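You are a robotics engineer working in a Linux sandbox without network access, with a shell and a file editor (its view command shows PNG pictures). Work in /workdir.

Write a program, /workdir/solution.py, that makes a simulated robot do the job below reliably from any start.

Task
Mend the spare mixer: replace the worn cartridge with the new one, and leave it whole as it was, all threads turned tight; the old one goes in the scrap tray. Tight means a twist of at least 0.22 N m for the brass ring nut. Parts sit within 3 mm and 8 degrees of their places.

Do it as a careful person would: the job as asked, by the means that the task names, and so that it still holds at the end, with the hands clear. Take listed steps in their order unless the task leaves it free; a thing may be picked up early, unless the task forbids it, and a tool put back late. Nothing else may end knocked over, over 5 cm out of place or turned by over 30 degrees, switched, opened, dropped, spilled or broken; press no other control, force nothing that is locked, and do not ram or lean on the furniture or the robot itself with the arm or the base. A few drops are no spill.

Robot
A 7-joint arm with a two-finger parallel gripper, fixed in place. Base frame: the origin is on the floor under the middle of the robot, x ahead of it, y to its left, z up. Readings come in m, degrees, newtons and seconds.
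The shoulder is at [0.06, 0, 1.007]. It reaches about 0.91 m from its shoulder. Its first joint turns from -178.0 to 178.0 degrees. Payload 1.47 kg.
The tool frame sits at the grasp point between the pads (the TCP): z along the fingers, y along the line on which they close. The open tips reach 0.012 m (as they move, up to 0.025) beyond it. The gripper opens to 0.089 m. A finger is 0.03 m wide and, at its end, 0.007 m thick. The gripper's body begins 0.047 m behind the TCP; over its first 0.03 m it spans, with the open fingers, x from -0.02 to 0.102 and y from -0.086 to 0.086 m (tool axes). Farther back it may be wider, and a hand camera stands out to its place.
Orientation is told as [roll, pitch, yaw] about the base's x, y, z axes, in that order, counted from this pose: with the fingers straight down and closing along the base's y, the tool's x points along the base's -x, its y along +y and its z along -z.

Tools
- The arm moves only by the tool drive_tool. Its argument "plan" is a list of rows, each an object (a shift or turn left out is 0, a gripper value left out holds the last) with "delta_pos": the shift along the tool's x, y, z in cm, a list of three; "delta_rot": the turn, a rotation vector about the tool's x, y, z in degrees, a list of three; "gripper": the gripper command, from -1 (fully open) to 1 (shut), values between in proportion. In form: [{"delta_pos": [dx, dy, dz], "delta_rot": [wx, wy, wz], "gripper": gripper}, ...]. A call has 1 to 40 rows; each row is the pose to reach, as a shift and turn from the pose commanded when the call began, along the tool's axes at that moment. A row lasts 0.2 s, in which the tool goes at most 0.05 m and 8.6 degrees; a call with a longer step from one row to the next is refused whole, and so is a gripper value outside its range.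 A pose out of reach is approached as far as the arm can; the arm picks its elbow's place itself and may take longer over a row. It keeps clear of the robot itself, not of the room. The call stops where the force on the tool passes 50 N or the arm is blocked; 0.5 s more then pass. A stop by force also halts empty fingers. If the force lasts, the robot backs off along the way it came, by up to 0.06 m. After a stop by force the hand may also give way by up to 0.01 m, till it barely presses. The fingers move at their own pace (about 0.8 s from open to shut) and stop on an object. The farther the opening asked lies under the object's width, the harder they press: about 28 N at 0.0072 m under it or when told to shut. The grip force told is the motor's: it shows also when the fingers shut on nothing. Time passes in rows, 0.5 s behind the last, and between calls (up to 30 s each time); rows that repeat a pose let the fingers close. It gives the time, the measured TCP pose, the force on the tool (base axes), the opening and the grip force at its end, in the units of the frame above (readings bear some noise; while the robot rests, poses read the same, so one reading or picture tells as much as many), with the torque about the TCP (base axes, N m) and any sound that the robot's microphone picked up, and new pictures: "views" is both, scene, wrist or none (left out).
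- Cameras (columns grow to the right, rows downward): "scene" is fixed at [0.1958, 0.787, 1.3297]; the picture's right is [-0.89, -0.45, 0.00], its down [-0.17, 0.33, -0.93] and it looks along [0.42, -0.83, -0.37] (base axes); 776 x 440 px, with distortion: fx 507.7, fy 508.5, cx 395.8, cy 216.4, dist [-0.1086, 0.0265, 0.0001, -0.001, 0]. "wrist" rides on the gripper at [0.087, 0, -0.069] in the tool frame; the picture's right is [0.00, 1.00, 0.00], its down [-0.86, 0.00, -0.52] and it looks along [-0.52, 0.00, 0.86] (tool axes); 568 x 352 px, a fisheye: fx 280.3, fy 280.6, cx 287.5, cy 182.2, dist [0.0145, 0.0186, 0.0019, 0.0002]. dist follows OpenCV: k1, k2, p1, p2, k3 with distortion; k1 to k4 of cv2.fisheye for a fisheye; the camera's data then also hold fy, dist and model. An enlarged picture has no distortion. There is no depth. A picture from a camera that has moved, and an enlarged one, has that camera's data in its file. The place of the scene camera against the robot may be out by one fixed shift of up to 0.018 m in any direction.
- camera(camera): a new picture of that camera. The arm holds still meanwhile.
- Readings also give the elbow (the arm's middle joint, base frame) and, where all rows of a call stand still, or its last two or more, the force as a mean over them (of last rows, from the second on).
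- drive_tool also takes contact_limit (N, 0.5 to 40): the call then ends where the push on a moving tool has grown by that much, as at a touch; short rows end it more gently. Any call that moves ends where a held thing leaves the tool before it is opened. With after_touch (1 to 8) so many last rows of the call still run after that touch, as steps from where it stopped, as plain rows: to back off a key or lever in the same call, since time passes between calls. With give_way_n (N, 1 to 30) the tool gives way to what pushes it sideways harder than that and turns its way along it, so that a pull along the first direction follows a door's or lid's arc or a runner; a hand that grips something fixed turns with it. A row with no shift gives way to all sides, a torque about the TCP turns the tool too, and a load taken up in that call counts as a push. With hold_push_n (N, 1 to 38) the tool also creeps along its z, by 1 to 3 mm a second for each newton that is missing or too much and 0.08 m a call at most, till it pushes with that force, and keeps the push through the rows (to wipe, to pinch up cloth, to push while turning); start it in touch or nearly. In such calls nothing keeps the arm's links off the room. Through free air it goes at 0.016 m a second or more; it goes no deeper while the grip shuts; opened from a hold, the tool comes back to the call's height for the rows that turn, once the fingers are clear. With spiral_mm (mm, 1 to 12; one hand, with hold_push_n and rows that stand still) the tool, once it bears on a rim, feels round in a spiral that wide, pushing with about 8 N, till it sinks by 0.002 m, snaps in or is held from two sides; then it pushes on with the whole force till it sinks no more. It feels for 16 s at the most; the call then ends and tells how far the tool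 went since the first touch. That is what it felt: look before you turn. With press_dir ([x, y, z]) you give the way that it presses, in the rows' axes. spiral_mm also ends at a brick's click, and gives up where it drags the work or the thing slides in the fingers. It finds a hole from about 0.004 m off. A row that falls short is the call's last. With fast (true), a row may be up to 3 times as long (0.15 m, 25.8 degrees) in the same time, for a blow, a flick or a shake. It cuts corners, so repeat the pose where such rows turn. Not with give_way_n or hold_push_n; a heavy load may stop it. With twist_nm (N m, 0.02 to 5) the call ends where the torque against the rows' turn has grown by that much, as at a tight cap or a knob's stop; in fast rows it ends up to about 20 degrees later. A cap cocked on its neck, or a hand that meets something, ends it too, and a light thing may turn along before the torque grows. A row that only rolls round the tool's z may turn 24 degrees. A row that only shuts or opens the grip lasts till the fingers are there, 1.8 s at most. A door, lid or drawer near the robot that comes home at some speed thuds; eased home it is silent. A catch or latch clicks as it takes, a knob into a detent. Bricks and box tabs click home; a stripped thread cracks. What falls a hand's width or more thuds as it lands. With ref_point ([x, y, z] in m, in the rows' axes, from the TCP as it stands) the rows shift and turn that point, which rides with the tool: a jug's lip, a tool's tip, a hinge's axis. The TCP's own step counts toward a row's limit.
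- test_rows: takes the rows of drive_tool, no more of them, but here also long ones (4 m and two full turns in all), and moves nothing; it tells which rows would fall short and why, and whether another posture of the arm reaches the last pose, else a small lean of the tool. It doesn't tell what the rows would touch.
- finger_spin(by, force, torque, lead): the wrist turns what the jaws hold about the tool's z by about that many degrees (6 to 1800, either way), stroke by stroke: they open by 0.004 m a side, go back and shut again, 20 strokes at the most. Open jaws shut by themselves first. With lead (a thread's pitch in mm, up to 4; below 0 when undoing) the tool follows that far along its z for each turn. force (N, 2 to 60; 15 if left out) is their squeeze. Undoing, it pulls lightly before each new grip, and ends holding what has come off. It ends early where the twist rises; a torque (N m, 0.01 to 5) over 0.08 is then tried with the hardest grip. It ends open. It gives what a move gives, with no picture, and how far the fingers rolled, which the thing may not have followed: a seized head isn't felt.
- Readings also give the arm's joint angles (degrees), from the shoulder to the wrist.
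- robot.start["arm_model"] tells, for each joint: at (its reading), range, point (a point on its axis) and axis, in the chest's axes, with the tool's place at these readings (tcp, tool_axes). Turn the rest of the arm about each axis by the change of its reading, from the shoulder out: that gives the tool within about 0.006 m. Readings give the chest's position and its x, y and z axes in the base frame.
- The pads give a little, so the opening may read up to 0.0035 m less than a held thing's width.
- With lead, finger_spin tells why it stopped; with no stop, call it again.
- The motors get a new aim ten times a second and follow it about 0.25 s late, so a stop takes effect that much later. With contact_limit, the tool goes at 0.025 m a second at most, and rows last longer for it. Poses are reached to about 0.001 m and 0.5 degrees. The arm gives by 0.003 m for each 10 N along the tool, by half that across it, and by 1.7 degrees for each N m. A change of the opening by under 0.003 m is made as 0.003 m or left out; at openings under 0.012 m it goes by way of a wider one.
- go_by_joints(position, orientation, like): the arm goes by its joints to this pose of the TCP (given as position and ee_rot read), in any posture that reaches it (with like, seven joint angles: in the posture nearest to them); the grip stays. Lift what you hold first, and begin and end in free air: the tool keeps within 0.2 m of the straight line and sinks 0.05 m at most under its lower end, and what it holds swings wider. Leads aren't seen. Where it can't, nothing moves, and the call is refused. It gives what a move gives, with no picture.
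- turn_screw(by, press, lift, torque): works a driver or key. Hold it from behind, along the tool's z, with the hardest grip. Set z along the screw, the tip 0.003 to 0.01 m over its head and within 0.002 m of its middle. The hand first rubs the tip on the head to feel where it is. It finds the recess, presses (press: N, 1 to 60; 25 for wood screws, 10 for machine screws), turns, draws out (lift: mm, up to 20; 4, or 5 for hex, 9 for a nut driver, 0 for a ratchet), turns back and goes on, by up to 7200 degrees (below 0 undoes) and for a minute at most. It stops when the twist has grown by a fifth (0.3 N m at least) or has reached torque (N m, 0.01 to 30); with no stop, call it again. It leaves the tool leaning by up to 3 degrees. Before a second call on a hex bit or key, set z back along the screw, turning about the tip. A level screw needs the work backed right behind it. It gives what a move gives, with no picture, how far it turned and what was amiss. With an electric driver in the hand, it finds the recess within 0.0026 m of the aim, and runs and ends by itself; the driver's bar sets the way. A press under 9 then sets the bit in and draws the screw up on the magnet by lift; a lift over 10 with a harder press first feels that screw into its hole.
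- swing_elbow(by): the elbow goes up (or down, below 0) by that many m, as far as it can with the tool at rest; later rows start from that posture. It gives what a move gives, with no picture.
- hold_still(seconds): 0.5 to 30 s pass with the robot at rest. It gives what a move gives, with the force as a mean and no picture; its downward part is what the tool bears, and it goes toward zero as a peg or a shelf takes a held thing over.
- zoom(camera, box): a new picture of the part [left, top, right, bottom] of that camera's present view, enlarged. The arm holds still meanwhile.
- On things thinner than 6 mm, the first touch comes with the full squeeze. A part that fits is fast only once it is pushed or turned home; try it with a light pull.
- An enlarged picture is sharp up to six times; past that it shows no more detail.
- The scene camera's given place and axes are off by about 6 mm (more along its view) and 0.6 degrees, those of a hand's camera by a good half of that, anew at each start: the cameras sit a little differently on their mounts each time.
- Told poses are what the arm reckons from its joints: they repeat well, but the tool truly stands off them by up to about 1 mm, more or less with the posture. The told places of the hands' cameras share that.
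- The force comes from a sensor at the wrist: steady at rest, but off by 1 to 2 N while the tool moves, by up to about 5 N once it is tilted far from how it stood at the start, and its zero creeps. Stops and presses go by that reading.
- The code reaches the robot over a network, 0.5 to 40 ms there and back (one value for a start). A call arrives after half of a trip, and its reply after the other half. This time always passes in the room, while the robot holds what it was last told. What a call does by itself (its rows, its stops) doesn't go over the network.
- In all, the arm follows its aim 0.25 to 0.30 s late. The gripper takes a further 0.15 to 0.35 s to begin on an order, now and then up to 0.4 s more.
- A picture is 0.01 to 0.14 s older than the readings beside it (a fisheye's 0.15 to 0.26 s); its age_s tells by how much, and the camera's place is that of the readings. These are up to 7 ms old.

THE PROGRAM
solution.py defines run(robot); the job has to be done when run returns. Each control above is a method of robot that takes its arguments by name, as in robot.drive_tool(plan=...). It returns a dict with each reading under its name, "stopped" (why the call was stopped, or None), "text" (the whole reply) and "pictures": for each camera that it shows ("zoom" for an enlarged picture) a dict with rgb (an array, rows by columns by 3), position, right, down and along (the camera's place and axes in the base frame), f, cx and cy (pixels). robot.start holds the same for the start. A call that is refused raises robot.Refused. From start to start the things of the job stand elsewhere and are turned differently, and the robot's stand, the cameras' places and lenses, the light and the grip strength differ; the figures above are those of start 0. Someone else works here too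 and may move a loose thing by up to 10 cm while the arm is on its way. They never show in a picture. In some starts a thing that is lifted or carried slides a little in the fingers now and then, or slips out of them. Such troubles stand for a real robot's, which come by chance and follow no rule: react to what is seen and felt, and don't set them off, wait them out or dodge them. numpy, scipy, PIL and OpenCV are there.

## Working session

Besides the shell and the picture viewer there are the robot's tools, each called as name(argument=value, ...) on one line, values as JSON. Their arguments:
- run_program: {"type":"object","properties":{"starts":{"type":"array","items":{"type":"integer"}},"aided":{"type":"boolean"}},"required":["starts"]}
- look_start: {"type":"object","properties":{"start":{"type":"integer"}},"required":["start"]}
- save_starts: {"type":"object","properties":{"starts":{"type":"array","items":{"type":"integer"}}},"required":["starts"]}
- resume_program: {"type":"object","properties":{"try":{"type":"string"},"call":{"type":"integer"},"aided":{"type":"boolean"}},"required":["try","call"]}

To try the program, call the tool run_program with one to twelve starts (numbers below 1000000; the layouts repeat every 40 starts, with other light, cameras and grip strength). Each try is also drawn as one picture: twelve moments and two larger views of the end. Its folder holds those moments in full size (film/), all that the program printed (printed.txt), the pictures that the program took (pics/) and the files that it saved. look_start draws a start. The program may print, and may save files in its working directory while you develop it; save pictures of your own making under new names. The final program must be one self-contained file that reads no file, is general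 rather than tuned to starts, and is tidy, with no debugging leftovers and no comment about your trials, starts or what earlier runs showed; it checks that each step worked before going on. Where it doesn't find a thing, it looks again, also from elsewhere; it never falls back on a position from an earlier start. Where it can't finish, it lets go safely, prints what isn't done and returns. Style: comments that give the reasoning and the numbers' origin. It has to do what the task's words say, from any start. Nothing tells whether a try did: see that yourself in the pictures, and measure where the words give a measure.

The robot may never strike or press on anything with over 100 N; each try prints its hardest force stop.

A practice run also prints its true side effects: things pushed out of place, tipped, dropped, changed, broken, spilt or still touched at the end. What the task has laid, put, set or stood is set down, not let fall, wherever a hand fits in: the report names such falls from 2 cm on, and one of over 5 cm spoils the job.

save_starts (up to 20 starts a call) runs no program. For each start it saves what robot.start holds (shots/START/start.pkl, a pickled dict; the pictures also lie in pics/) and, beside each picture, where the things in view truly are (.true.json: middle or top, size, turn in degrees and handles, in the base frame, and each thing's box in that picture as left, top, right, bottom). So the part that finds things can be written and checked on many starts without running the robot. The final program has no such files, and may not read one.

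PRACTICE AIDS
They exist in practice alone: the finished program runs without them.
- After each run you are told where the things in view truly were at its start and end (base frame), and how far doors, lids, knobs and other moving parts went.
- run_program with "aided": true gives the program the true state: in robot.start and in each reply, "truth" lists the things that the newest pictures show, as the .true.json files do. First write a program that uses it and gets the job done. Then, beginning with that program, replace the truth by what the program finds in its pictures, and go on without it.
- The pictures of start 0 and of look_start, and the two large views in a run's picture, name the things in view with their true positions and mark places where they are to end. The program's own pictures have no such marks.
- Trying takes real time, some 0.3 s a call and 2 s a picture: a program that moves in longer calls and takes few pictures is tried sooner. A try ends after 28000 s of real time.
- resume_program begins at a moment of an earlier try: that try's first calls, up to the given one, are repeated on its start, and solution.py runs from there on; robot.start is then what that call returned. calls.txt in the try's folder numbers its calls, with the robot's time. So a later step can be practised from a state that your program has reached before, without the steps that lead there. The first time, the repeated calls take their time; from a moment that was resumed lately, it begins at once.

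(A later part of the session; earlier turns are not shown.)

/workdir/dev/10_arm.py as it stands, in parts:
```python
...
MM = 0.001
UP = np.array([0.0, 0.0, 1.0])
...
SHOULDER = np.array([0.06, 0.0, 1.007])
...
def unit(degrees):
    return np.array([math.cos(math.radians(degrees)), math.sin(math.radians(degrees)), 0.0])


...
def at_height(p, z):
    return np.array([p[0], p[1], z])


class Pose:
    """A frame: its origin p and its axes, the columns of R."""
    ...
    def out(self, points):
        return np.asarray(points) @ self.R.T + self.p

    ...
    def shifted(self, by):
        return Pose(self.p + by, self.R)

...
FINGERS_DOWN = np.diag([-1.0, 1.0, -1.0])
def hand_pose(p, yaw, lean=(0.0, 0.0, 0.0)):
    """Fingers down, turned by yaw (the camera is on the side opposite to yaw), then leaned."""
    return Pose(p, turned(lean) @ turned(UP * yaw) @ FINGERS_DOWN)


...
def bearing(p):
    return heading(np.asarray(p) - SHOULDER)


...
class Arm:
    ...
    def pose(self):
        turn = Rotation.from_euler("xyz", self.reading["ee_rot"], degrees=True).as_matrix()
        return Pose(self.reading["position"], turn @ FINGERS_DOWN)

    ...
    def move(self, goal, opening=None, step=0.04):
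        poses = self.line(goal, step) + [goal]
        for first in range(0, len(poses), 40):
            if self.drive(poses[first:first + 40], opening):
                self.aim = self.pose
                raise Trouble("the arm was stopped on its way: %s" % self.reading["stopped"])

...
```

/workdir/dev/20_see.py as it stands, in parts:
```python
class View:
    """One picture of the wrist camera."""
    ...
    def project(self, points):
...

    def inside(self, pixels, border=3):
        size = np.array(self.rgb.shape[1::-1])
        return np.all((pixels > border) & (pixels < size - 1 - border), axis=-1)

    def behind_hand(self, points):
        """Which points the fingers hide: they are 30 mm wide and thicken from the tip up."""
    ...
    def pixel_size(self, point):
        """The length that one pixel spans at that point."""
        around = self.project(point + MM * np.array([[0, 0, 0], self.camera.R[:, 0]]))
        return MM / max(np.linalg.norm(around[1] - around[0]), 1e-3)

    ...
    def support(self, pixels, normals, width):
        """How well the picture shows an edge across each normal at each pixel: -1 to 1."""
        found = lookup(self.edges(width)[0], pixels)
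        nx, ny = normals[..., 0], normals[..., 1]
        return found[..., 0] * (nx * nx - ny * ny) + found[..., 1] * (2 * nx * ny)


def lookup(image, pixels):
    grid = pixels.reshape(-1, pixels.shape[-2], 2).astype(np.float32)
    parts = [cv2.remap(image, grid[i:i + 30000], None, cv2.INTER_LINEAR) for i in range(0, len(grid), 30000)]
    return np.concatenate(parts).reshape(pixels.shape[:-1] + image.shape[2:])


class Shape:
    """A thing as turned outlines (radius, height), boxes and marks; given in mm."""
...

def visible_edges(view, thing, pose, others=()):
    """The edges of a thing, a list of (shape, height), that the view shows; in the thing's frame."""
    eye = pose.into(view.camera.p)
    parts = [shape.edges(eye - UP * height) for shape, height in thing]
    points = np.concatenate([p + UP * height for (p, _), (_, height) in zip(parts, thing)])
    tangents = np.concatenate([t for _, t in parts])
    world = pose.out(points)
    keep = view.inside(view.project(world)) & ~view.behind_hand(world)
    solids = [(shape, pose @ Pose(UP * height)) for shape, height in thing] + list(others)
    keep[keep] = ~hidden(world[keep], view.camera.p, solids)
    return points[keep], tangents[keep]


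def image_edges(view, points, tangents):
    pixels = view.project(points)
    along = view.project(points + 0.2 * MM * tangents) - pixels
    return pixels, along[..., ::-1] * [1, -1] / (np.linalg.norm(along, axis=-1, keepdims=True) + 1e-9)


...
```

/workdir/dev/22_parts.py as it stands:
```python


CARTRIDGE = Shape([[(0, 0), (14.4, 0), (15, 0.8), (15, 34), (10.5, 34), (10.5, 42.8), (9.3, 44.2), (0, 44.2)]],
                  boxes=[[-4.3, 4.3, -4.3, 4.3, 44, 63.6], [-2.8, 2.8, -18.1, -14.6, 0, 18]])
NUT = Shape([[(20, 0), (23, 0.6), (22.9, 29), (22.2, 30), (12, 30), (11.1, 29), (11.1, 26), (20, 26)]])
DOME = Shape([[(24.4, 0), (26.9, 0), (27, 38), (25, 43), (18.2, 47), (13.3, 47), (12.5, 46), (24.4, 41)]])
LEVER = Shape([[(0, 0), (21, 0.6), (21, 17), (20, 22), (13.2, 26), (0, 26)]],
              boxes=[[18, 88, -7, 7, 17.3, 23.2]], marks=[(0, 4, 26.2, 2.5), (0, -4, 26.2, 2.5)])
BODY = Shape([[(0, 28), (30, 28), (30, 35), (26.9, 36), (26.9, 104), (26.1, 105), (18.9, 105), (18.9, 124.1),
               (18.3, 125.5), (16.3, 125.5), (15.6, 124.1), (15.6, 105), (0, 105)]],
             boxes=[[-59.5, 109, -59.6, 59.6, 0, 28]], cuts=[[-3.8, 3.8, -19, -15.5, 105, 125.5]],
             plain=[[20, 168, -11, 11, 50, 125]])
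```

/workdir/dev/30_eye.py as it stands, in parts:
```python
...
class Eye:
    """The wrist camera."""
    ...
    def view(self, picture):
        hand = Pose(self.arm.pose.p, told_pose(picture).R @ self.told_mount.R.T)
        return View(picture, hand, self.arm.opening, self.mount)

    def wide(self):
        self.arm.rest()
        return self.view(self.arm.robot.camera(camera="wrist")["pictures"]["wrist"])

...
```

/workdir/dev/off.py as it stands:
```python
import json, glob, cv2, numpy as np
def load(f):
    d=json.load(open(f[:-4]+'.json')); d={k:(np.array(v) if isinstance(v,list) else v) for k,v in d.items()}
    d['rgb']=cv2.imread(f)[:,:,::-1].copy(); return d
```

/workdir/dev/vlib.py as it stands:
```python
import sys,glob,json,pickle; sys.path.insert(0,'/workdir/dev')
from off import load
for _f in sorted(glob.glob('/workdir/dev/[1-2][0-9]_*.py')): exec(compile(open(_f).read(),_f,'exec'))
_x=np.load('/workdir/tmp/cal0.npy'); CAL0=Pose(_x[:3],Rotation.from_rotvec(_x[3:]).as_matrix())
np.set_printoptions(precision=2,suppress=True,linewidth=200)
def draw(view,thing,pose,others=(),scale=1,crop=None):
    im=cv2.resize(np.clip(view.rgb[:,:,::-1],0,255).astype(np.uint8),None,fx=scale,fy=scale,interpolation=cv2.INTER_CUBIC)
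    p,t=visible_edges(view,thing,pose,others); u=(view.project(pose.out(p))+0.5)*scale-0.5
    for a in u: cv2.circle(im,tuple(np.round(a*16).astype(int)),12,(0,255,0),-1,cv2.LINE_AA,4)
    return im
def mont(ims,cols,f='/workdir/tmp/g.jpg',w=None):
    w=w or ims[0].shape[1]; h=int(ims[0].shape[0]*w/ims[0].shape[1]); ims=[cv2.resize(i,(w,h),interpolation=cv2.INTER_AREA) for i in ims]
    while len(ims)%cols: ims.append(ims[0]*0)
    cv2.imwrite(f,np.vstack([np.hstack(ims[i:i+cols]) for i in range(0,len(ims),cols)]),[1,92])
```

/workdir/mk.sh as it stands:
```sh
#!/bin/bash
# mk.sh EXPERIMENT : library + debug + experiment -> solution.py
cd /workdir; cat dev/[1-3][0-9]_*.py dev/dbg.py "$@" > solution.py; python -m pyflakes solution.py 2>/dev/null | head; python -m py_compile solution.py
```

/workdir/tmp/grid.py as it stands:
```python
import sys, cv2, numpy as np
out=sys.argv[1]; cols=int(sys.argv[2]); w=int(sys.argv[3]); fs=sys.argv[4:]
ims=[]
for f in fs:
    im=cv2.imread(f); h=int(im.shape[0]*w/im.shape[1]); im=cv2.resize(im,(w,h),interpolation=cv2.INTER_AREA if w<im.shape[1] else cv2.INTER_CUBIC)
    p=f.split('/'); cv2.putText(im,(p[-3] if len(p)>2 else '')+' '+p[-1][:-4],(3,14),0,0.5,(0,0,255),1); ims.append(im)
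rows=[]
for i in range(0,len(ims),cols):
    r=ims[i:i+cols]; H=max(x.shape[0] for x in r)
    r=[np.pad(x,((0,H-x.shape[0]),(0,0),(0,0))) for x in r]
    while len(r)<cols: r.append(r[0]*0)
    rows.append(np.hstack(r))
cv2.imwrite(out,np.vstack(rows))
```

```bash
cd /workdir; cat > dev/e21.py <<'EOF'
import pickle
def leaned_out(b,deg): return np.cross(-UP,unit(b))*deg
def run(robot):
    arm=Arm(robot); eye=Eye(arm); out=[]
    bs=(-20,10,40) if bearing(arm.pose.p)<10 else (40,10,-20)
    for k,b in enumerate(bs):
        goal=hand_pose(at_height(SHOULDER+unit(b)*(0.42 if b==10 else 0.49),1.17 if b!=10 else 1.2),b+180,leaned_out(b,26 if b!=10 else 33))
        if k==0:
            arm.reading=robot.go_by_joints(position=goal.p.tolist(),orientation=Rotation.from_matrix(goal.R@FINGERS_DOWN).as_euler('xyz',degrees=True).tolist(),like=[b,0,0,80,0,80,0]); arm.aim=arm.pose
            print(arm.reading['clock'],arm.reading['joint angles'],arm.reading['stopped'])
        arm.move(goal); v=eye.wide(); print(arm.reading['joint angles'],np.round((arm.pose.p-goal.p)*1000,1))
        out.append(dict(hand=(v.hand.p,v.hand.R),mount=(eye.mount.p,eye.mount.R),opening=v.opening,rgb=v.rgb.astype(np.uint8),f=v.focal[0],fy=v.focal[1],cx=v.centre[0],cy=v.centre[1],dist=v.fisheye,model='fisheye'))
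    pickle.dump(out,open('survey.pkl','wb'))
EOF
./mk.sh dev/e21.py
```

```text
(no output)
```

run_program(starts=[6,27,33,5])

```text
start 6: the program ran to its end; ended at 12 s after 10 calls; force stops 0; side effects: none; picture: runs/029_start6/film.png
truly, at the start (base frame, m): spare mixer middle [0.533, -0.094, 0.928], turned -110.0 degrees; new cartridge middle [0.425, 0.118, 0.897], turned 162.0 degrees; chrome dome middle [0.551, -0.043, 0.994], turned -110.0 degrees; mixer lever middle [0.54, -0.074, 1.032], turned -110.0 degrees; mixer scrap top [0.48, 0.245, 0.869], turned 38.0 degrees; water bottle cap middle [0.73, -0.14, 1.075], turned -90.0 degrees; water bottle middle [0.73, -0.14, 0.971], turned -90.0 degrees
truly, at the end (base frame, m): spare mixer middle [0.533, -0.094, 0.928], turned -110.0 degrees; new cartridge middle [0.425, 0.118, 0.897], turned 162.0 degrees; chrome dome middle [0.551, -0.043, 0.994], turned -110.0 degrees; mixer lever middle [0.54, -0.074, 1.032], turned -110.0 degrees; mixer scrap top [0.48, 0.245, 0.869], turned 38.0 degrees; scrap tray middle [0.48, 0.245, 0.876], turned 38.0 degrees; milk pan lid middle [0.72, 0.276, 0.957], turned -90.0 degrees; milk pan middle [0.72, 0.21, 0.904], turned -90.0 degrees
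truly, parts that move: kitchen scale tare button slides from 0 (shut) to 2 (open) mm: -0 at the start, -0 to -0 on the way, -0 at the end
3.4 [-20.2, -16.7, 0.1, 110.4, 0.3, 60.2, -0.4] None
[-20.4, -16.5, 0.4, 110.2, 0.0, 60.3, 0.3] [0.4 0.2 0. ]
[-4.5, -34.0, 9.9, 121.9, 9.2, 59.0, -6.7] [0.9 0.3 0. ]
[8.7, -18.4, 25.5, 109.8, 11.6, 61.2, -8.0] [ 1.5  0.6 -0.3]

start 27: the program ran to its end; ended at 12 s after 10 calls; force stops 0; side effects: none; picture: runs/029_start27/film.png
truly, at the start (base frame, m): spare mixer middle [0.548, 0.317, 0.928], turned -29.0 degrees; new cartridge middle [0.37, 0.407, 0.897], turned -104.0 degrees; chrome dome middle [0.501, 0.344, 0.994], turned -29.0 degrees; mixer lever middle [0.53, 0.328, 1.032], turned -29.0 degrees; mixer scrap top [0.412, 0.504, 0.869], turned -9.0 degrees
truly, at the end (base frame, m): spare mixer middle [0.548, 0.317, 0.928], turned -29.0 degrees; new cartridge middle [0.37, 0.407, 0.897], turned -104.0 degrees; chrome dome middle [0.501, 0.344, 0.994], turned -29.0 degrees; mixer lever middle [0.53, 0.328, 1.032], turned -29.0 degrees; mixer scrap top [0.412, 0.504, 0.869], turned -9.0 degrees; scrap tray middle [0.412, 0.504, 0.876], turned -9.0 degrees; water bottle cap middle [0.792, 0.382, 1.075], turned -45.0 degrees; water bottle middle [0.792, 0.382, 0.971], turned -45.0 degrees; milk pan lid middle [0.49, 0.669, 0.957], turned -45.0 degrees; milk pan middle [0.537, 0.622, 0.904], turned -45.0 degrees
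3.5 [-20.8, -16.4, 0.6, 109.9, 0.4, 60.7, -0.4] None
[-20.8, -16.9, 0.7, 110.7, 0.1, 59.8, -0.2] [-0.3 -0.   0.2]
[-4.7, -34.3, 9.9, 122.2, 9.4, 58.9, -7.2] [ 0.3 -0.4 -0.5]
[8.2, -18.6, 26.1, 110.0, 11.3, 61.0, -8.0] [ 1.7  0.4 -1.7]

start 33: the program ran to its end; ended at 12 s after 10 calls; force stops 0; side effects: none; picture: runs/029_start33/film.png
truly, at the start (base frame, m): spare mixer middle [0.692, -0.125, 0.928], turned -87.0 degrees; new cartridge middle [0.489, 0.081, 0.897], turned -4.0 degrees; chrome dome middle [0.689, -0.071, 0.994], turned -87.0 degrees; mixer lever middle [0.691, -0.104, 1.032], turned -87.0 degrees; mixer scrap top [0.598, 0.222, 0.869], turned 25.0 degrees; scrap tray middle [0.598, 0.222, 0.876], turned 25.0 degrees
truly, at the end (base frame, m): spare mixer middle [0.692, -0.125, 0.928], turned -87.0 degrees; new cartridge middle [0.489, 0.081, 0.897], turned -4.0 degrees; chrome dome middle [0.689, -0.071, 0.994], turned -87.0 degrees; mixer lever middle [0.691, -0.104, 1.032], turned -87.0 degrees; mixer scrap top [0.598, 0.222, 0.869], turned 25.0 degrees; scrap tray middle [0.598, 0.222, 0.876], turned 25.0 degrees
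3.5 [-20.2, -16.4, 0.1, 110.0, 0.0, 60.5, -0.1] None
[-20.1, -16.6, 0.1, 110.1, -0.1, 60.6, -0.1] [-0.3  0.3  0.7]
[-4.2, -34.5, 9.6, 122.3, 9.2, 58.9, -7.1] [-0.5  0.4  0.3]
[8.9, -18.7, 25.4, 109.9, 11.7, 61.2, -8.4] [-0.2  0.7  0.7]

start 5: the program ran to its end; ended at 12 s after 10 calls; force stops 0; side effects: none; picture: runs/029_start5/film.png
truly, at the start (base frame, m): spare mixer middle [0.599, -0.043, 0.928], turned -77.0 degrees; new cartridge middle [0.454, 0.172, 0.897], turned 88.0 degrees; chrome dome middle [0.587, 0.01, 0.994], turned -77.0 degrees; mixer lever middle [0.595, -0.023, 1.032], turned -77.0 degrees; mixer scrap top [0.617, 0.163, 0.869], turned 29.0 degrees
truly, at the end (base frame, m): spare mixer middle [0.599, -0.043, 0.928], turned -77.0 degrees; new cartridge middle [0.454, 0.172, 0.897], turned 88.0 degrees; chrome dome middle [0.587, 0.01, 0.994], turned -77.0 degrees; mixer lever middle [0.595, -0.023, 1.032], turned -77.0 degrees; mixer scrap top [0.617, 0.163, 0.869], turned 29.0 degrees; water bottle cap middle [0.78, -0.14, 1.075], turned -90.0 degrees; water bottle middle [0.78, -0.14, 0.971], turned -90.0 degrees; measuring jug middle [0.83, -0.31, 0.937], turned -90.0 degrees
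3.2 [37.0, -16.6, 2.4, 110.3, 1.1, 60.3, -0.7] None
[37.0, -16.6, 2.4, 110.1, 1.1, 60.4, -0.7] [-0.2 -0.3  0.6]
[22.9, -33.9, -8.7, 121.8, -8.2, 59.0, 6.1] [0.8 1.  1. ]
[10.5, -18.6, -24.8, 109.9, -11.4, 61.1, 8.3] [1.1 0.4 1.2]
```

```bash
cd /workdir; python tmp/grid.py tmp/g.jpg 3 568 runs/029_start*/pics/*wrist.png
```

```text
(no output)
```

View /workdir/tmp/g.jpg

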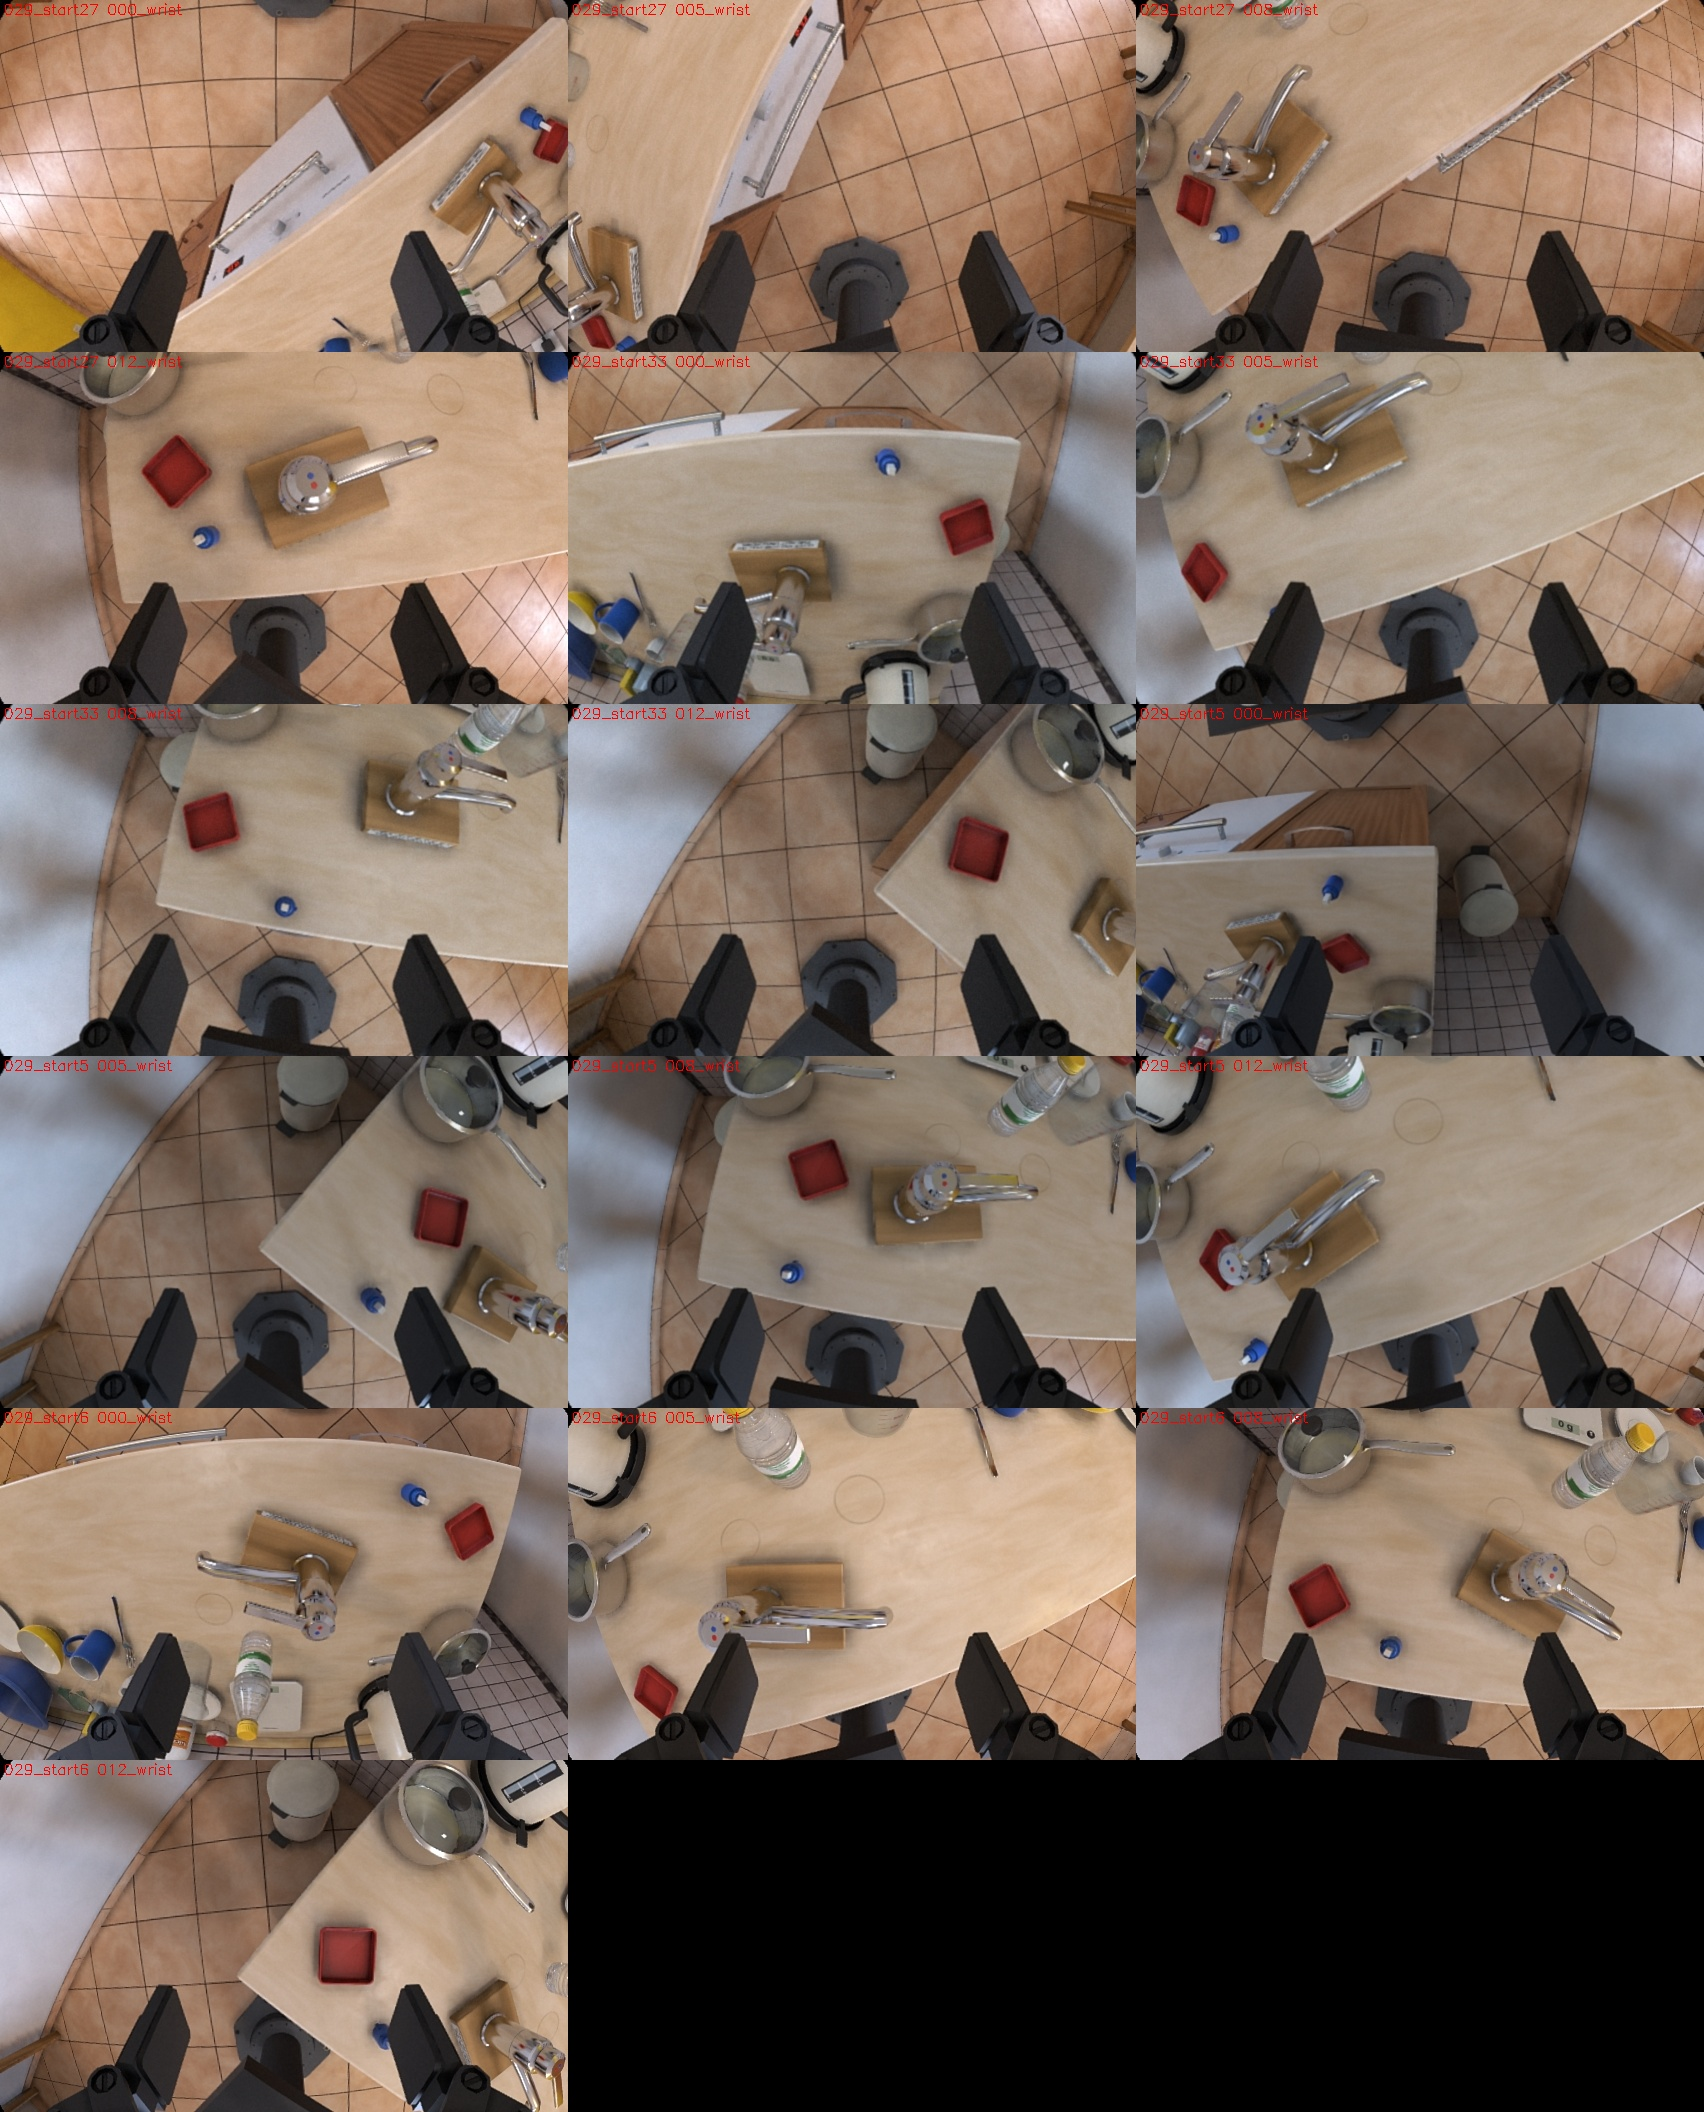

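```bash
cd /workdir; cat > dev/e21.py <<'EOF'
import pickle
def leaned_out(b,deg): return np.cross(-UP,unit(b))*deg
def pack(v,eye): return dict(hand=(v.hand.p,v.hand.R),mount=(eye.mount.p,eye.mount.R),opening=v.opening,rgb=v.rgb.astype(np.uint8),f=v.focal[0],fy=v.focal[1],cx=v.centre[0],cy=v.centre[1],dist=v.fisheye,model='fisheye')
def run(robot):
    arm=Arm(robot); eye=Eye(arm); out=[pack(eye.view(robot.start['pictures']['wrist']),eye)]
    bs=(-18,8,32) if bearing(arm.pose.p)<8 else (32,8,-18)
    for k,b in enumerate(bs):
        goal=hand_pose(at_height(SHOULDER+unit(b)*(0.42 if b==8 else 0.46),1.2),b+180,leaned_out(b,30))
        arm.reading=robot.go_by_joints(position=goal.p.tolist(),orientation=Rotation.from_matrix(goal.R@FINGERS_DOWN).as_euler('xyz',degrees=True).tolist(),like=[b,0,0,80,0,80,0]); arm.aim=arm.pose
        out.append(pack(eye.wide(),eye))
    pickle.dump(out,open('survey.pkl','wb'))
EOF
./mk.sh dev/e21.py
```

```text
(no output)
```

run_program(starts=[67,41,42,43,44,47,50,51,54,58,62,76])

```text
start 67: the program ran to its end; ended at 9 s after 9 calls; force stops 0; side effects: none; picture: runs/030_start67/film.png
truly, at the start (base frame, m): spare mixer middle [0.548, 0.318, 0.928], turned -29.0 degrees; new cartridge middle [0.369, 0.407, 0.897], turned -103.0 degrees; chrome dome middle [0.501, 0.344, 0.994], turned -29.0 degrees; mixer lever middle [0.53, 0.328, 1.032], turned -29.0 degrees; mixer scrap top [0.412, 0.504, 0.869], turned -9.0 degrees
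truly, at the end (base frame, m): spare mixer middle [0.548, 0.318, 0.928], turned -29.0 degrees; new cartridge middle [0.369, 0.407, 0.897], turned -103.0 degrees; chrome dome middle [0.501, 0.344, 0.994], turned -29.0 degrees; mixer lever middle [0.53, 0.328, 1.032], turned -29.0 degrees; mixer scrap top [0.412, 0.504, 0.869], turned -9.0 degrees

start 41: the program ran to its end; ended at 10 s after 9 calls; force stops 0; side effects: none; picture: runs/030_start41/film.png
truly, at the start (base frame, m): spare mixer middle [0.69, 0.007, 0.928], turned -77.0 degrees; new cartridge middle [0.555, 0.206, 0.897], turned -58.0 degrees; chrome dome middle [0.677, 0.06, 0.994], turned -77.0 degrees; mixer lever middle [0.685, 0.027, 1.032], turned -77.0 degrees; mixer scrap top [0.69, 0.3, 0.869], turned -90.0 degrees
truly, at the end (base frame, m): spare mixer middle [0.69, 0.007, 0.928], turned -77.0 degrees; new cartridge middle [0.555, 0.206, 0.897], turned -58.0 degrees; chrome dome middle [0.677, 0.06, 0.994], turned -77.0 degrees; mixer lever middle [0.685, 0.027, 1.032], turned -77.0 degrees; mixer scrap top [0.69, 0.3, 0.869], turned -90.0 degrees; water bottle cap middle [0.88, -0.09, 1.075], turned -90.0 degrees

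start 42: the program ran to its end; ended at 10 s after 9 calls; force stops 0; side effects: none; picture: runs/030_start42/film.png
truly, at the start (base frame, m): spare mixer middle [0.574, -0.037, 0.928], turned -85.0 degrees; new cartridge middle [0.677, 0.15, 0.897], turned -176.0 degrees; chrome dome middle [0.569, 0.017, 0.994], turned -85.0 degrees; mixer lever middle [0.572, -0.017, 1.032], turned -85.0 degrees; mixer scrap top [0.64, 0.25, 0.869], turned -90.0 degrees
truly, at the end (base frame, m): spare mixer middle [0.574, -0.037, 0.928], turned -85.0 degrees; new cartridge middle [0.677, 0.15, 0.897], turned -176.0 degrees; chrome dome middle [0.569, 0.017, 0.994], turned -85.0 degrees; mixer lever middle [0.572, -0.017, 1.032], turned -85.0 degrees; mixer scrap top [0.64, 0.25, 0.869], turned -90.0 degrees; water bottle cap middle [0.83, -0.14, 1.075], turned -90.0 degrees; water bottle middle [0.83, -0.14, 0.971], turned -90.0 degrees

start 43: the program ran to its end; ended at 10 s after 9 calls; force stops 0; side effects: none; picture: runs/030_start43/film.png
truly, at the start (base frame, m): spare mixer middle [0.57, -0.161, 0.928], turned -122.0 degrees; new cartridge middle [0.499, 0.023, 0.897], turned 68.0 degrees; chrome dome middle [0.599, -0.115, 0.994], turned -122.0 degrees; mixer lever middle [0.581, -0.143, 1.032], turned -122.0 degrees; mixer scrap top [0.456, 0.141, 0.869], turned 168.0 degrees
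truly, at the end (base frame, m): spare mixer middle [0.57, -0.161, 0.928], turned -122.0 degrees; new cartridge middle [0.499, 0.023, 0.897], turned 68.0 degrees; chrome dome middle [0.599, -0.115, 0.994], turned -122.0 degrees; mixer lever middle [0.581, -0.143, 1.032], turned -122.0 degrees; mixer scrap top [0.456, 0.141, 0.869], turned 168.0 degrees; scrap tray middle [0.456, 0.141, 0.876], turned 168.0 degrees; milk pan lid middle [0.77, 0.176, 0.957], turned -90.0 degrees

start 44: the program ran to its end; ended at 10 s after 9 calls; force stops 0; side effects: none; picture: runs/030_start44/film.png
truly, at the start (base frame, m): spare mixer middle [0.65, -0.16, 0.928], turned -82.0 degrees; new cartridge middle [0.558, 0.136, 0.897], turned -158.0 degrees; chrome dome middle [0.642, -0.106, 0.994], turned -82.0 degrees; mixer lever middle [0.647, -0.14, 1.032], turned -82.0 degrees; mixer scrap top [0.64, 0.15, 0.869], turned -90.0 degrees
truly, at the end (base frame, m): spare mixer middle [0.65, -0.16, 0.928], turned -82.0 degrees; new cartridge middle [0.558, 0.136, 0.897], turned -158.0 degrees; chrome dome middle [0.642, -0.106, 0.994], turned -82.0 degrees; mixer lever middle [0.647, -0.14, 1.032], turned -82.0 degrees; mixer scrap top [0.64, 0.15, 0.869], turned -90.0 degrees; scrap tray middle [0.64, 0.15, 0.876], turned -90.0 degrees

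start 47: the program ran to its end; ended at 10 s after 9 calls; force stops 0; side effects: none; picture: runs/030_start47/film.png
truly, at the start (base frame, m): spare mixer middle [0.528, -0.051, 0.928], turned -62.0 degrees; new cartridge middle [0.473, 0.286, 0.897], turned -123.0 degrees; chrome dome middle [0.503, -0.003, 0.994], turned -62.0 degrees; mixer lever middle [0.518, -0.032, 1.032], turned -62.0 degrees; mixer scrap top [0.521, 0.179, 0.869], turned 31.0 degrees; scrap tray middle [0.521, 0.179, 0.876], turned 31.0 degrees
truly, at the end (base frame, m): spare mixer middle [0.528, -0.051, 0.928], turned -62.0 degrees; new cartridge middle [0.473, 0.286, 0.897], turned -123.0 degrees; chrome dome middle [0.503, -0.003, 0.994], turned -62.0 degrees; mixer lever middle [0.518, -0.032, 1.032], turned -62.0 degrees; mixer scrap top [0.521, 0.179, 0.869], turned 31.0 degrees; water bottle cap middle [0.78, -0.14, 1.075], turned -90.0 degrees; water bottle middle [0.78, -0.14, 0.971], turned -90.0 degrees

start 50: the program ran to its end; ended at 10 s after 9 calls; force stops 0; side effects: none; picture: runs/030_start50/film.png
truly, at the start (base frame, m): spare mixer middle [0.512, -0.129, 0.928], turned -81.0 degrees; new cartridge middle [0.483, 0.071, 0.897], turned -94.0 degrees; chrome dome middle [0.503, -0.076, 0.994], turned -81.0 degrees; mixer lever middle [0.509, -0.109, 1.032], turned -81.0 degrees; mixer scrap top [0.45, 0.185, 0.869], turned -50.0 degrees
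truly, at the end (base frame, m): spare mixer middle [0.512, -0.129, 0.928], turned -81.0 degrees; new cartridge middle [0.483, 0.071, 0.897], turned -94.0 degrees; chrome dome middle [0.503, -0.076, 0.994], turned -81.0 degrees; mixer lever middle [0.509, -0.109, 1.032], turned -81.0 degrees; mixer scrap top [0.45, 0.185, 0.869], turned -50.0 degrees; water bottle cap middle [0.73, -0.24, 1.075], turned -90.0 degrees; water bottle middle [0.73, -0.24, 0.971], turned -90.0 degrees

start 51: the program ran to its end; ended at 10 s after 9 calls; force stops 0; side effects: none; picture: runs/030_start51/film.png
truly, at the start (base frame, m): spare mixer middle [0.555, -0.079, 0.928], turned -135.0 degrees; new cartridge middle [0.468, 0.187, 0.897], turned -91.0 degrees; chrome dome middle [0.593, -0.04, 0.994], turned -135.0 degrees; mixer lever middle [0.57, -0.064, 1.032], turned -135.0 degrees; mixer scrap top [0.59, 0.15, 0.869], turned -90.0 degrees
truly, at the end (base frame, m): spare mixer middle [0.555, -0.079, 0.928], turned -135.0 degrees; new cartridge middle [0.468, 0.187, 0.897], turned -91.0 degrees; chrome dome middle [0.593, -0.04, 0.994], turned -135.0 degrees; mixer lever middle [0.57, -0.064, 1.032], turned -135.0 degrees; mixer scrap top [0.59, 0.15, 0.869], turned -90.0 degrees; scrap tray middle [0.59, 0.15, 0.876], turned -90.0 degrees; milk pan lid middle [0.77, 0.177, 0.957], turned -90.0 degrees

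start 54: the program ran to its end; ended at 10 s after 9 calls; force stops 0; side effects: none; picture: runs/030_start54/film.png
truly, at the start (base frame, m): spare mixer middle [0.649, -0.084, 0.928], turned -139.0 degrees; new cartridge middle [0.556, 0.133, 0.897], turned 141.0 degrees; chrome dome middle [0.689, -0.048, 0.994], turned -139.0 degrees; mixer lever middle [0.664, -0.07, 1.032], turned -139.0 degrees; mixer scrap top [0.579, 0.28, 0.869], turned -142.0 degrees
truly, at the end (base frame, m): spare mixer middle [0.649, -0.084, 0.928], turned -139.0 degrees; new cartridge middle [0.556, 0.133, 0.897], turned 141.0 degrees; chrome dome middle [0.689, -0.048, 0.994], turned -139.0 degrees; mixer lever middle [0.664, -0.07, 1.032], turned -139.0 degrees; mixer scrap top [0.579, 0.28, 0.869], turned -142.0 degrees; scrap tray middle [0.579, 0.28, 0.876], turned -142.0 degrees

start 58: the program ran to its end; ended at 10 s after 9 calls; force stops 0; side effects: none; picture: runs/030_start58/film.png
truly, at the start (base frame, m): spare mixer middle [0.657, -0.186, 0.928], turned -115.0 degrees; new cartridge middle [0.593, 0.109, 0.897], turned -33.0 degrees; chrome dome middle [0.68, -0.137, 0.994], turned -115.0 degrees; mixer lever middle [0.666, -0.167, 1.032], turned -115.0 degrees; mixer scrap top [0.701, 0.053, 0.869], turned 135.0 degrees; scrap tray middle [0.701, 0.053, 0.876], turned 135.0 degrees
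truly, at the end (base frame, m): spare mixer middle [0.657, -0.186, 0.928], turned -115.0 degrees; new cartridge middle [0.593, 0.109, 0.897], turned -33.0 degrees; chrome dome middle [0.68, -0.137, 0.994], turned -115.0 degrees; mixer lever middle [0.666, -0.167, 1.032], turned -115.0 degrees; mixer scrap top [0.701, 0.053, 0.869], turned 135.0 degrees; water bottle cap middle [0.88, -0.29, 1.075], turned -90.0 degrees; scrap tray middle [0.701, 0.053, 0.876], turned 135.0 degrees

start 62: the program ran to its end; ended at 10 s after 9 calls; force stops 0; side effects: none; picture: runs/030_start62/film.png
truly, at the start (base frame, m): spare mixer middle [0.621, -0.035, 0.928], turned -74.0 degrees; new cartridge middle [0.629, 0.22, 0.897], turned -149.0 degrees; chrome dome middle [0.606, 0.017, 0.994], turned -74.0 degrees; mixer lever middle [0.615, -0.015, 1.032], turned -74.0 degrees; mixer scrap top [0.479, 0.2, 0.869], turned -168.0 degrees; scrap tray middle [0.479, 0.2, 0.876], turned -168.0 degrees
truly, at the end (base frame, m): spare mixer middle [0.621, -0.035, 0.928], turned -74.0 degrees; new cartridge middle [0.629, 0.22, 0.897], turned -149.0 degrees; chrome dome middle [0.606, 0.017, 0.994], turned -74.0 degrees; mixer lever middle [0.615, -0.015, 1.032], turned -74.0 degrees; mixer scrap top [0.479, 0.2, 0.869], turned -168.0 degrees; water bottle cap middle [0.78, -0.09, 1.075], turned -90.0 degrees; water bottle middle [0.78, -0.09, 0.971], turned -90.0 degrees; measuring jug middle [0.83, -0.26, 0.937], turned -90.0 degrees

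start 76: the program ran to its end; ended at 10 s after 9 calls; force stops 0; side effects: none; picture: runs/030_start76/film.png
truly, at the start (base frame, m): spare mixer middle [0.635, 0.012, 0.928], turned -77.0 degrees; new cartridge middle [0.512, 0.055, 0.897], turned -177.0 degrees; chrome dome middle [0.623, 0.065, 0.994], turned -77.0 degrees; mixer lever middle [0.631, 0.032, 1.032], turned -77.0 degrees; mixer scrap top [0.64, 0.25, 0.869], turned -90.0 degrees
truly, at the end (base frame, m): spare mixer middle [0.635, 0.012, 0.928], turned -77.0 degrees; new cartridge middle [0.512, 0.055, 0.897], turned -177.0 degrees; chrome dome middle [0.623, 0.065, 0.994], turned -77.0 degrees; mixer lever middle [0.631, 0.032, 1.032], turned -77.0 degrees; mixer scrap top [0.64, 0.25, 0.869], turned -90.0 degrees; scrap tray middle [0.64, 0.25, 0.876], turned -90.0 degrees
```

```bash
cd /workdir; cat >> dev/20_see.py <<'EOF'


def search(views, thing, poses, reach, frame=np.eye(3), others=()):
    """Slides the thing, in each of these poses, up to `reach` along the frame's first two axes.
    Returns the best place for each pose as (share of edges found, pose), best first."""
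    step = max(reach / 9, 1.2 * MM)
    line = np.arange(-reach, reach + step / 2, step)
    shifts = np.stack(np.meshgrid(line, line), -1).reshape(-1, 2)
    found = []
    for pose in poses:
        total, count = np.zeros(len(shifts)), 0
        for view in views:
            points, tangents = visible_edges(view, thing, pose, others, most=350)
            if len(points) < 20:
                continue
            world = pose.out(points)
            pixels, normals = image_edges(view, world, tangents @ pose.R.T)
            slopes = np.stack([view.project(world + MM * axis) - pixels for axis in frame.T[:2]]) / MM
            width = 0.6 * step / view.pixel_size(world.mean(0))
            total += np.clip(view.support(pixels + np.tensordot(shifts, slopes, 1), normals, width), -1, 1).sum(1)
            count += len(points)
        if count:
            found.append((total.max() / (count + 20), pose.shifted(frame[:, :2] @ shifts[total.argmax()])))
    return sorted(found, key=lambda f: -f[0])
EOF
python - <<'EOF'
s=open('/workdir/dev/20_see.py').read()
s=s.replace("def visible_edges(view, thing, pose, others=()):","def visible_edges(view, thing, pose, others=(), most=5000):")
s=s.replace('''    keep = view.inside(view.project(world)) & ~view.behind_hand(world)
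''','''    keep = view.shows(world)
    keep[keep] = np.arange(keep.sum()) % math.ceil((keep.sum() + 1) / most) == 0
''')
s=s.replace('''    def inside(self, pixels, border=3):
        size = np.array(self.rgb.shape[1::-1])
        return np.all((pixels > border) & (pixels < size - 1 - border), axis=-1)
''','''    def shows(self, points):
        pixels, size = self.project(points), np.array(self.rgb.shape[1::-1])
        return np.all((pixels > 3) & (pixels < size - 4), axis=-1) & ~self.behind_hand(points)
''')
open('/workdir/dev/20_see.py','w').write(s)
EOF
cat >> dev/22_parts.py <<'EOF'
TRAY = Shape(boxes=[[-40, 40, -40, 40, 0, 22]], cuts=[[-37, 37, -37, 37, 4, 22]], spacing=3)
EOF
cat > dev/24_map.py <<'EOF'


CELL = 3 * MM
CELLS = np.stack(np.meshgrid(np.arange(0.2, 0.95, CELL), np.arange(-0.65, 0.8, CELL), indexing="ij"), -1)


def level(z):
    return np.dstack([CELLS, np.full(CELLS.shape[:2], z)])


def blur(image, length):
    return cv2.GaussianBlur(image.astype(np.float32), (0, 0), length / CELL)


def plan(view, z, image=None):
    """The picture laid onto the level z, as log colours, and where it is valid."""
    points = level(z)
    image = np.log(cv2.GaussianBlur(view.rgb, (0, 0), 0.7) + 10) if image is None else image
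    steep = np.linalg.norm(points - view.camera.p, axis=-1) < 2.2 * (view.camera.p[2] - z)
    return lookup(image, view.project(points)), view.shows(points) & steep


def counter_height(views):
    """The level on which the views agree best."""
    def agreement(z):
        total, squares, count = 0, 0, 0
        for view in views:
            image, valid = plan(view, z)
            detail = blur(image, 3 * MM) - blur(image, 9 * MM)
            detail *= (valid / (np.linalg.norm(detail, axis=-1) + 0.01))[..., None]
            total, squares, count = total + detail, squares + (detail ** 2).sum(), count + valid
        return ((total ** 2).sum() - squares) / max((count * (count - 1)).sum(), 1)

    rough = max(np.arange(0.7, 1.02, 0.015), key=agreement)
    return max(rough + np.arange(-0.009, 0.01, 0.003), key=agreement)
EOF
cat >> dev/vlib.py <<'EOF'
sys.path.insert(0,'/workdir/tmp'); from tr import truth
def unpack(d): return View(d,Pose(*d['hand']),d['opening'],Pose(*d['mount']))
def surveys():
    for f in sorted(glob.glob('/workdir/runs/030_start*/survey.pkl')):
        yield int(f.split('start')[1].split('/')[0]),[unpack(d) for d in pickle.load(open(f,'rb'))]
EOF
cat > tmp/t2.py <<'EOF'
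exec(open('/workdir/dev/vlib.py').read())
import time
ims=[]
for s,vs in surveys():
    t=time.time(); z=counter_height(vs); print(s,round(z,3),round(time.time()-t,1))
    if len(ims)<12:
      for v in vs:
        im,ok=plan(v,z); ims.append(np.clip((np.exp(im)-10)*ok[...,None],0,255).astype(np.uint8)[::-1,::-1,::-1])
mont(ims,4,w=470)
EOF
python tmp/t2.py
```

```text
41 0.859 5.0
42 0.859 5.1
43 0.85 4.6
44 0.856 4.3
47 0.865 4.7
50 0.853 4.3
51 0.871 4.7
54 0.868 4.5
58 0.868 4.3
62 0.865 4.3
67 0.856 4.5
76 0.865 4.4
```

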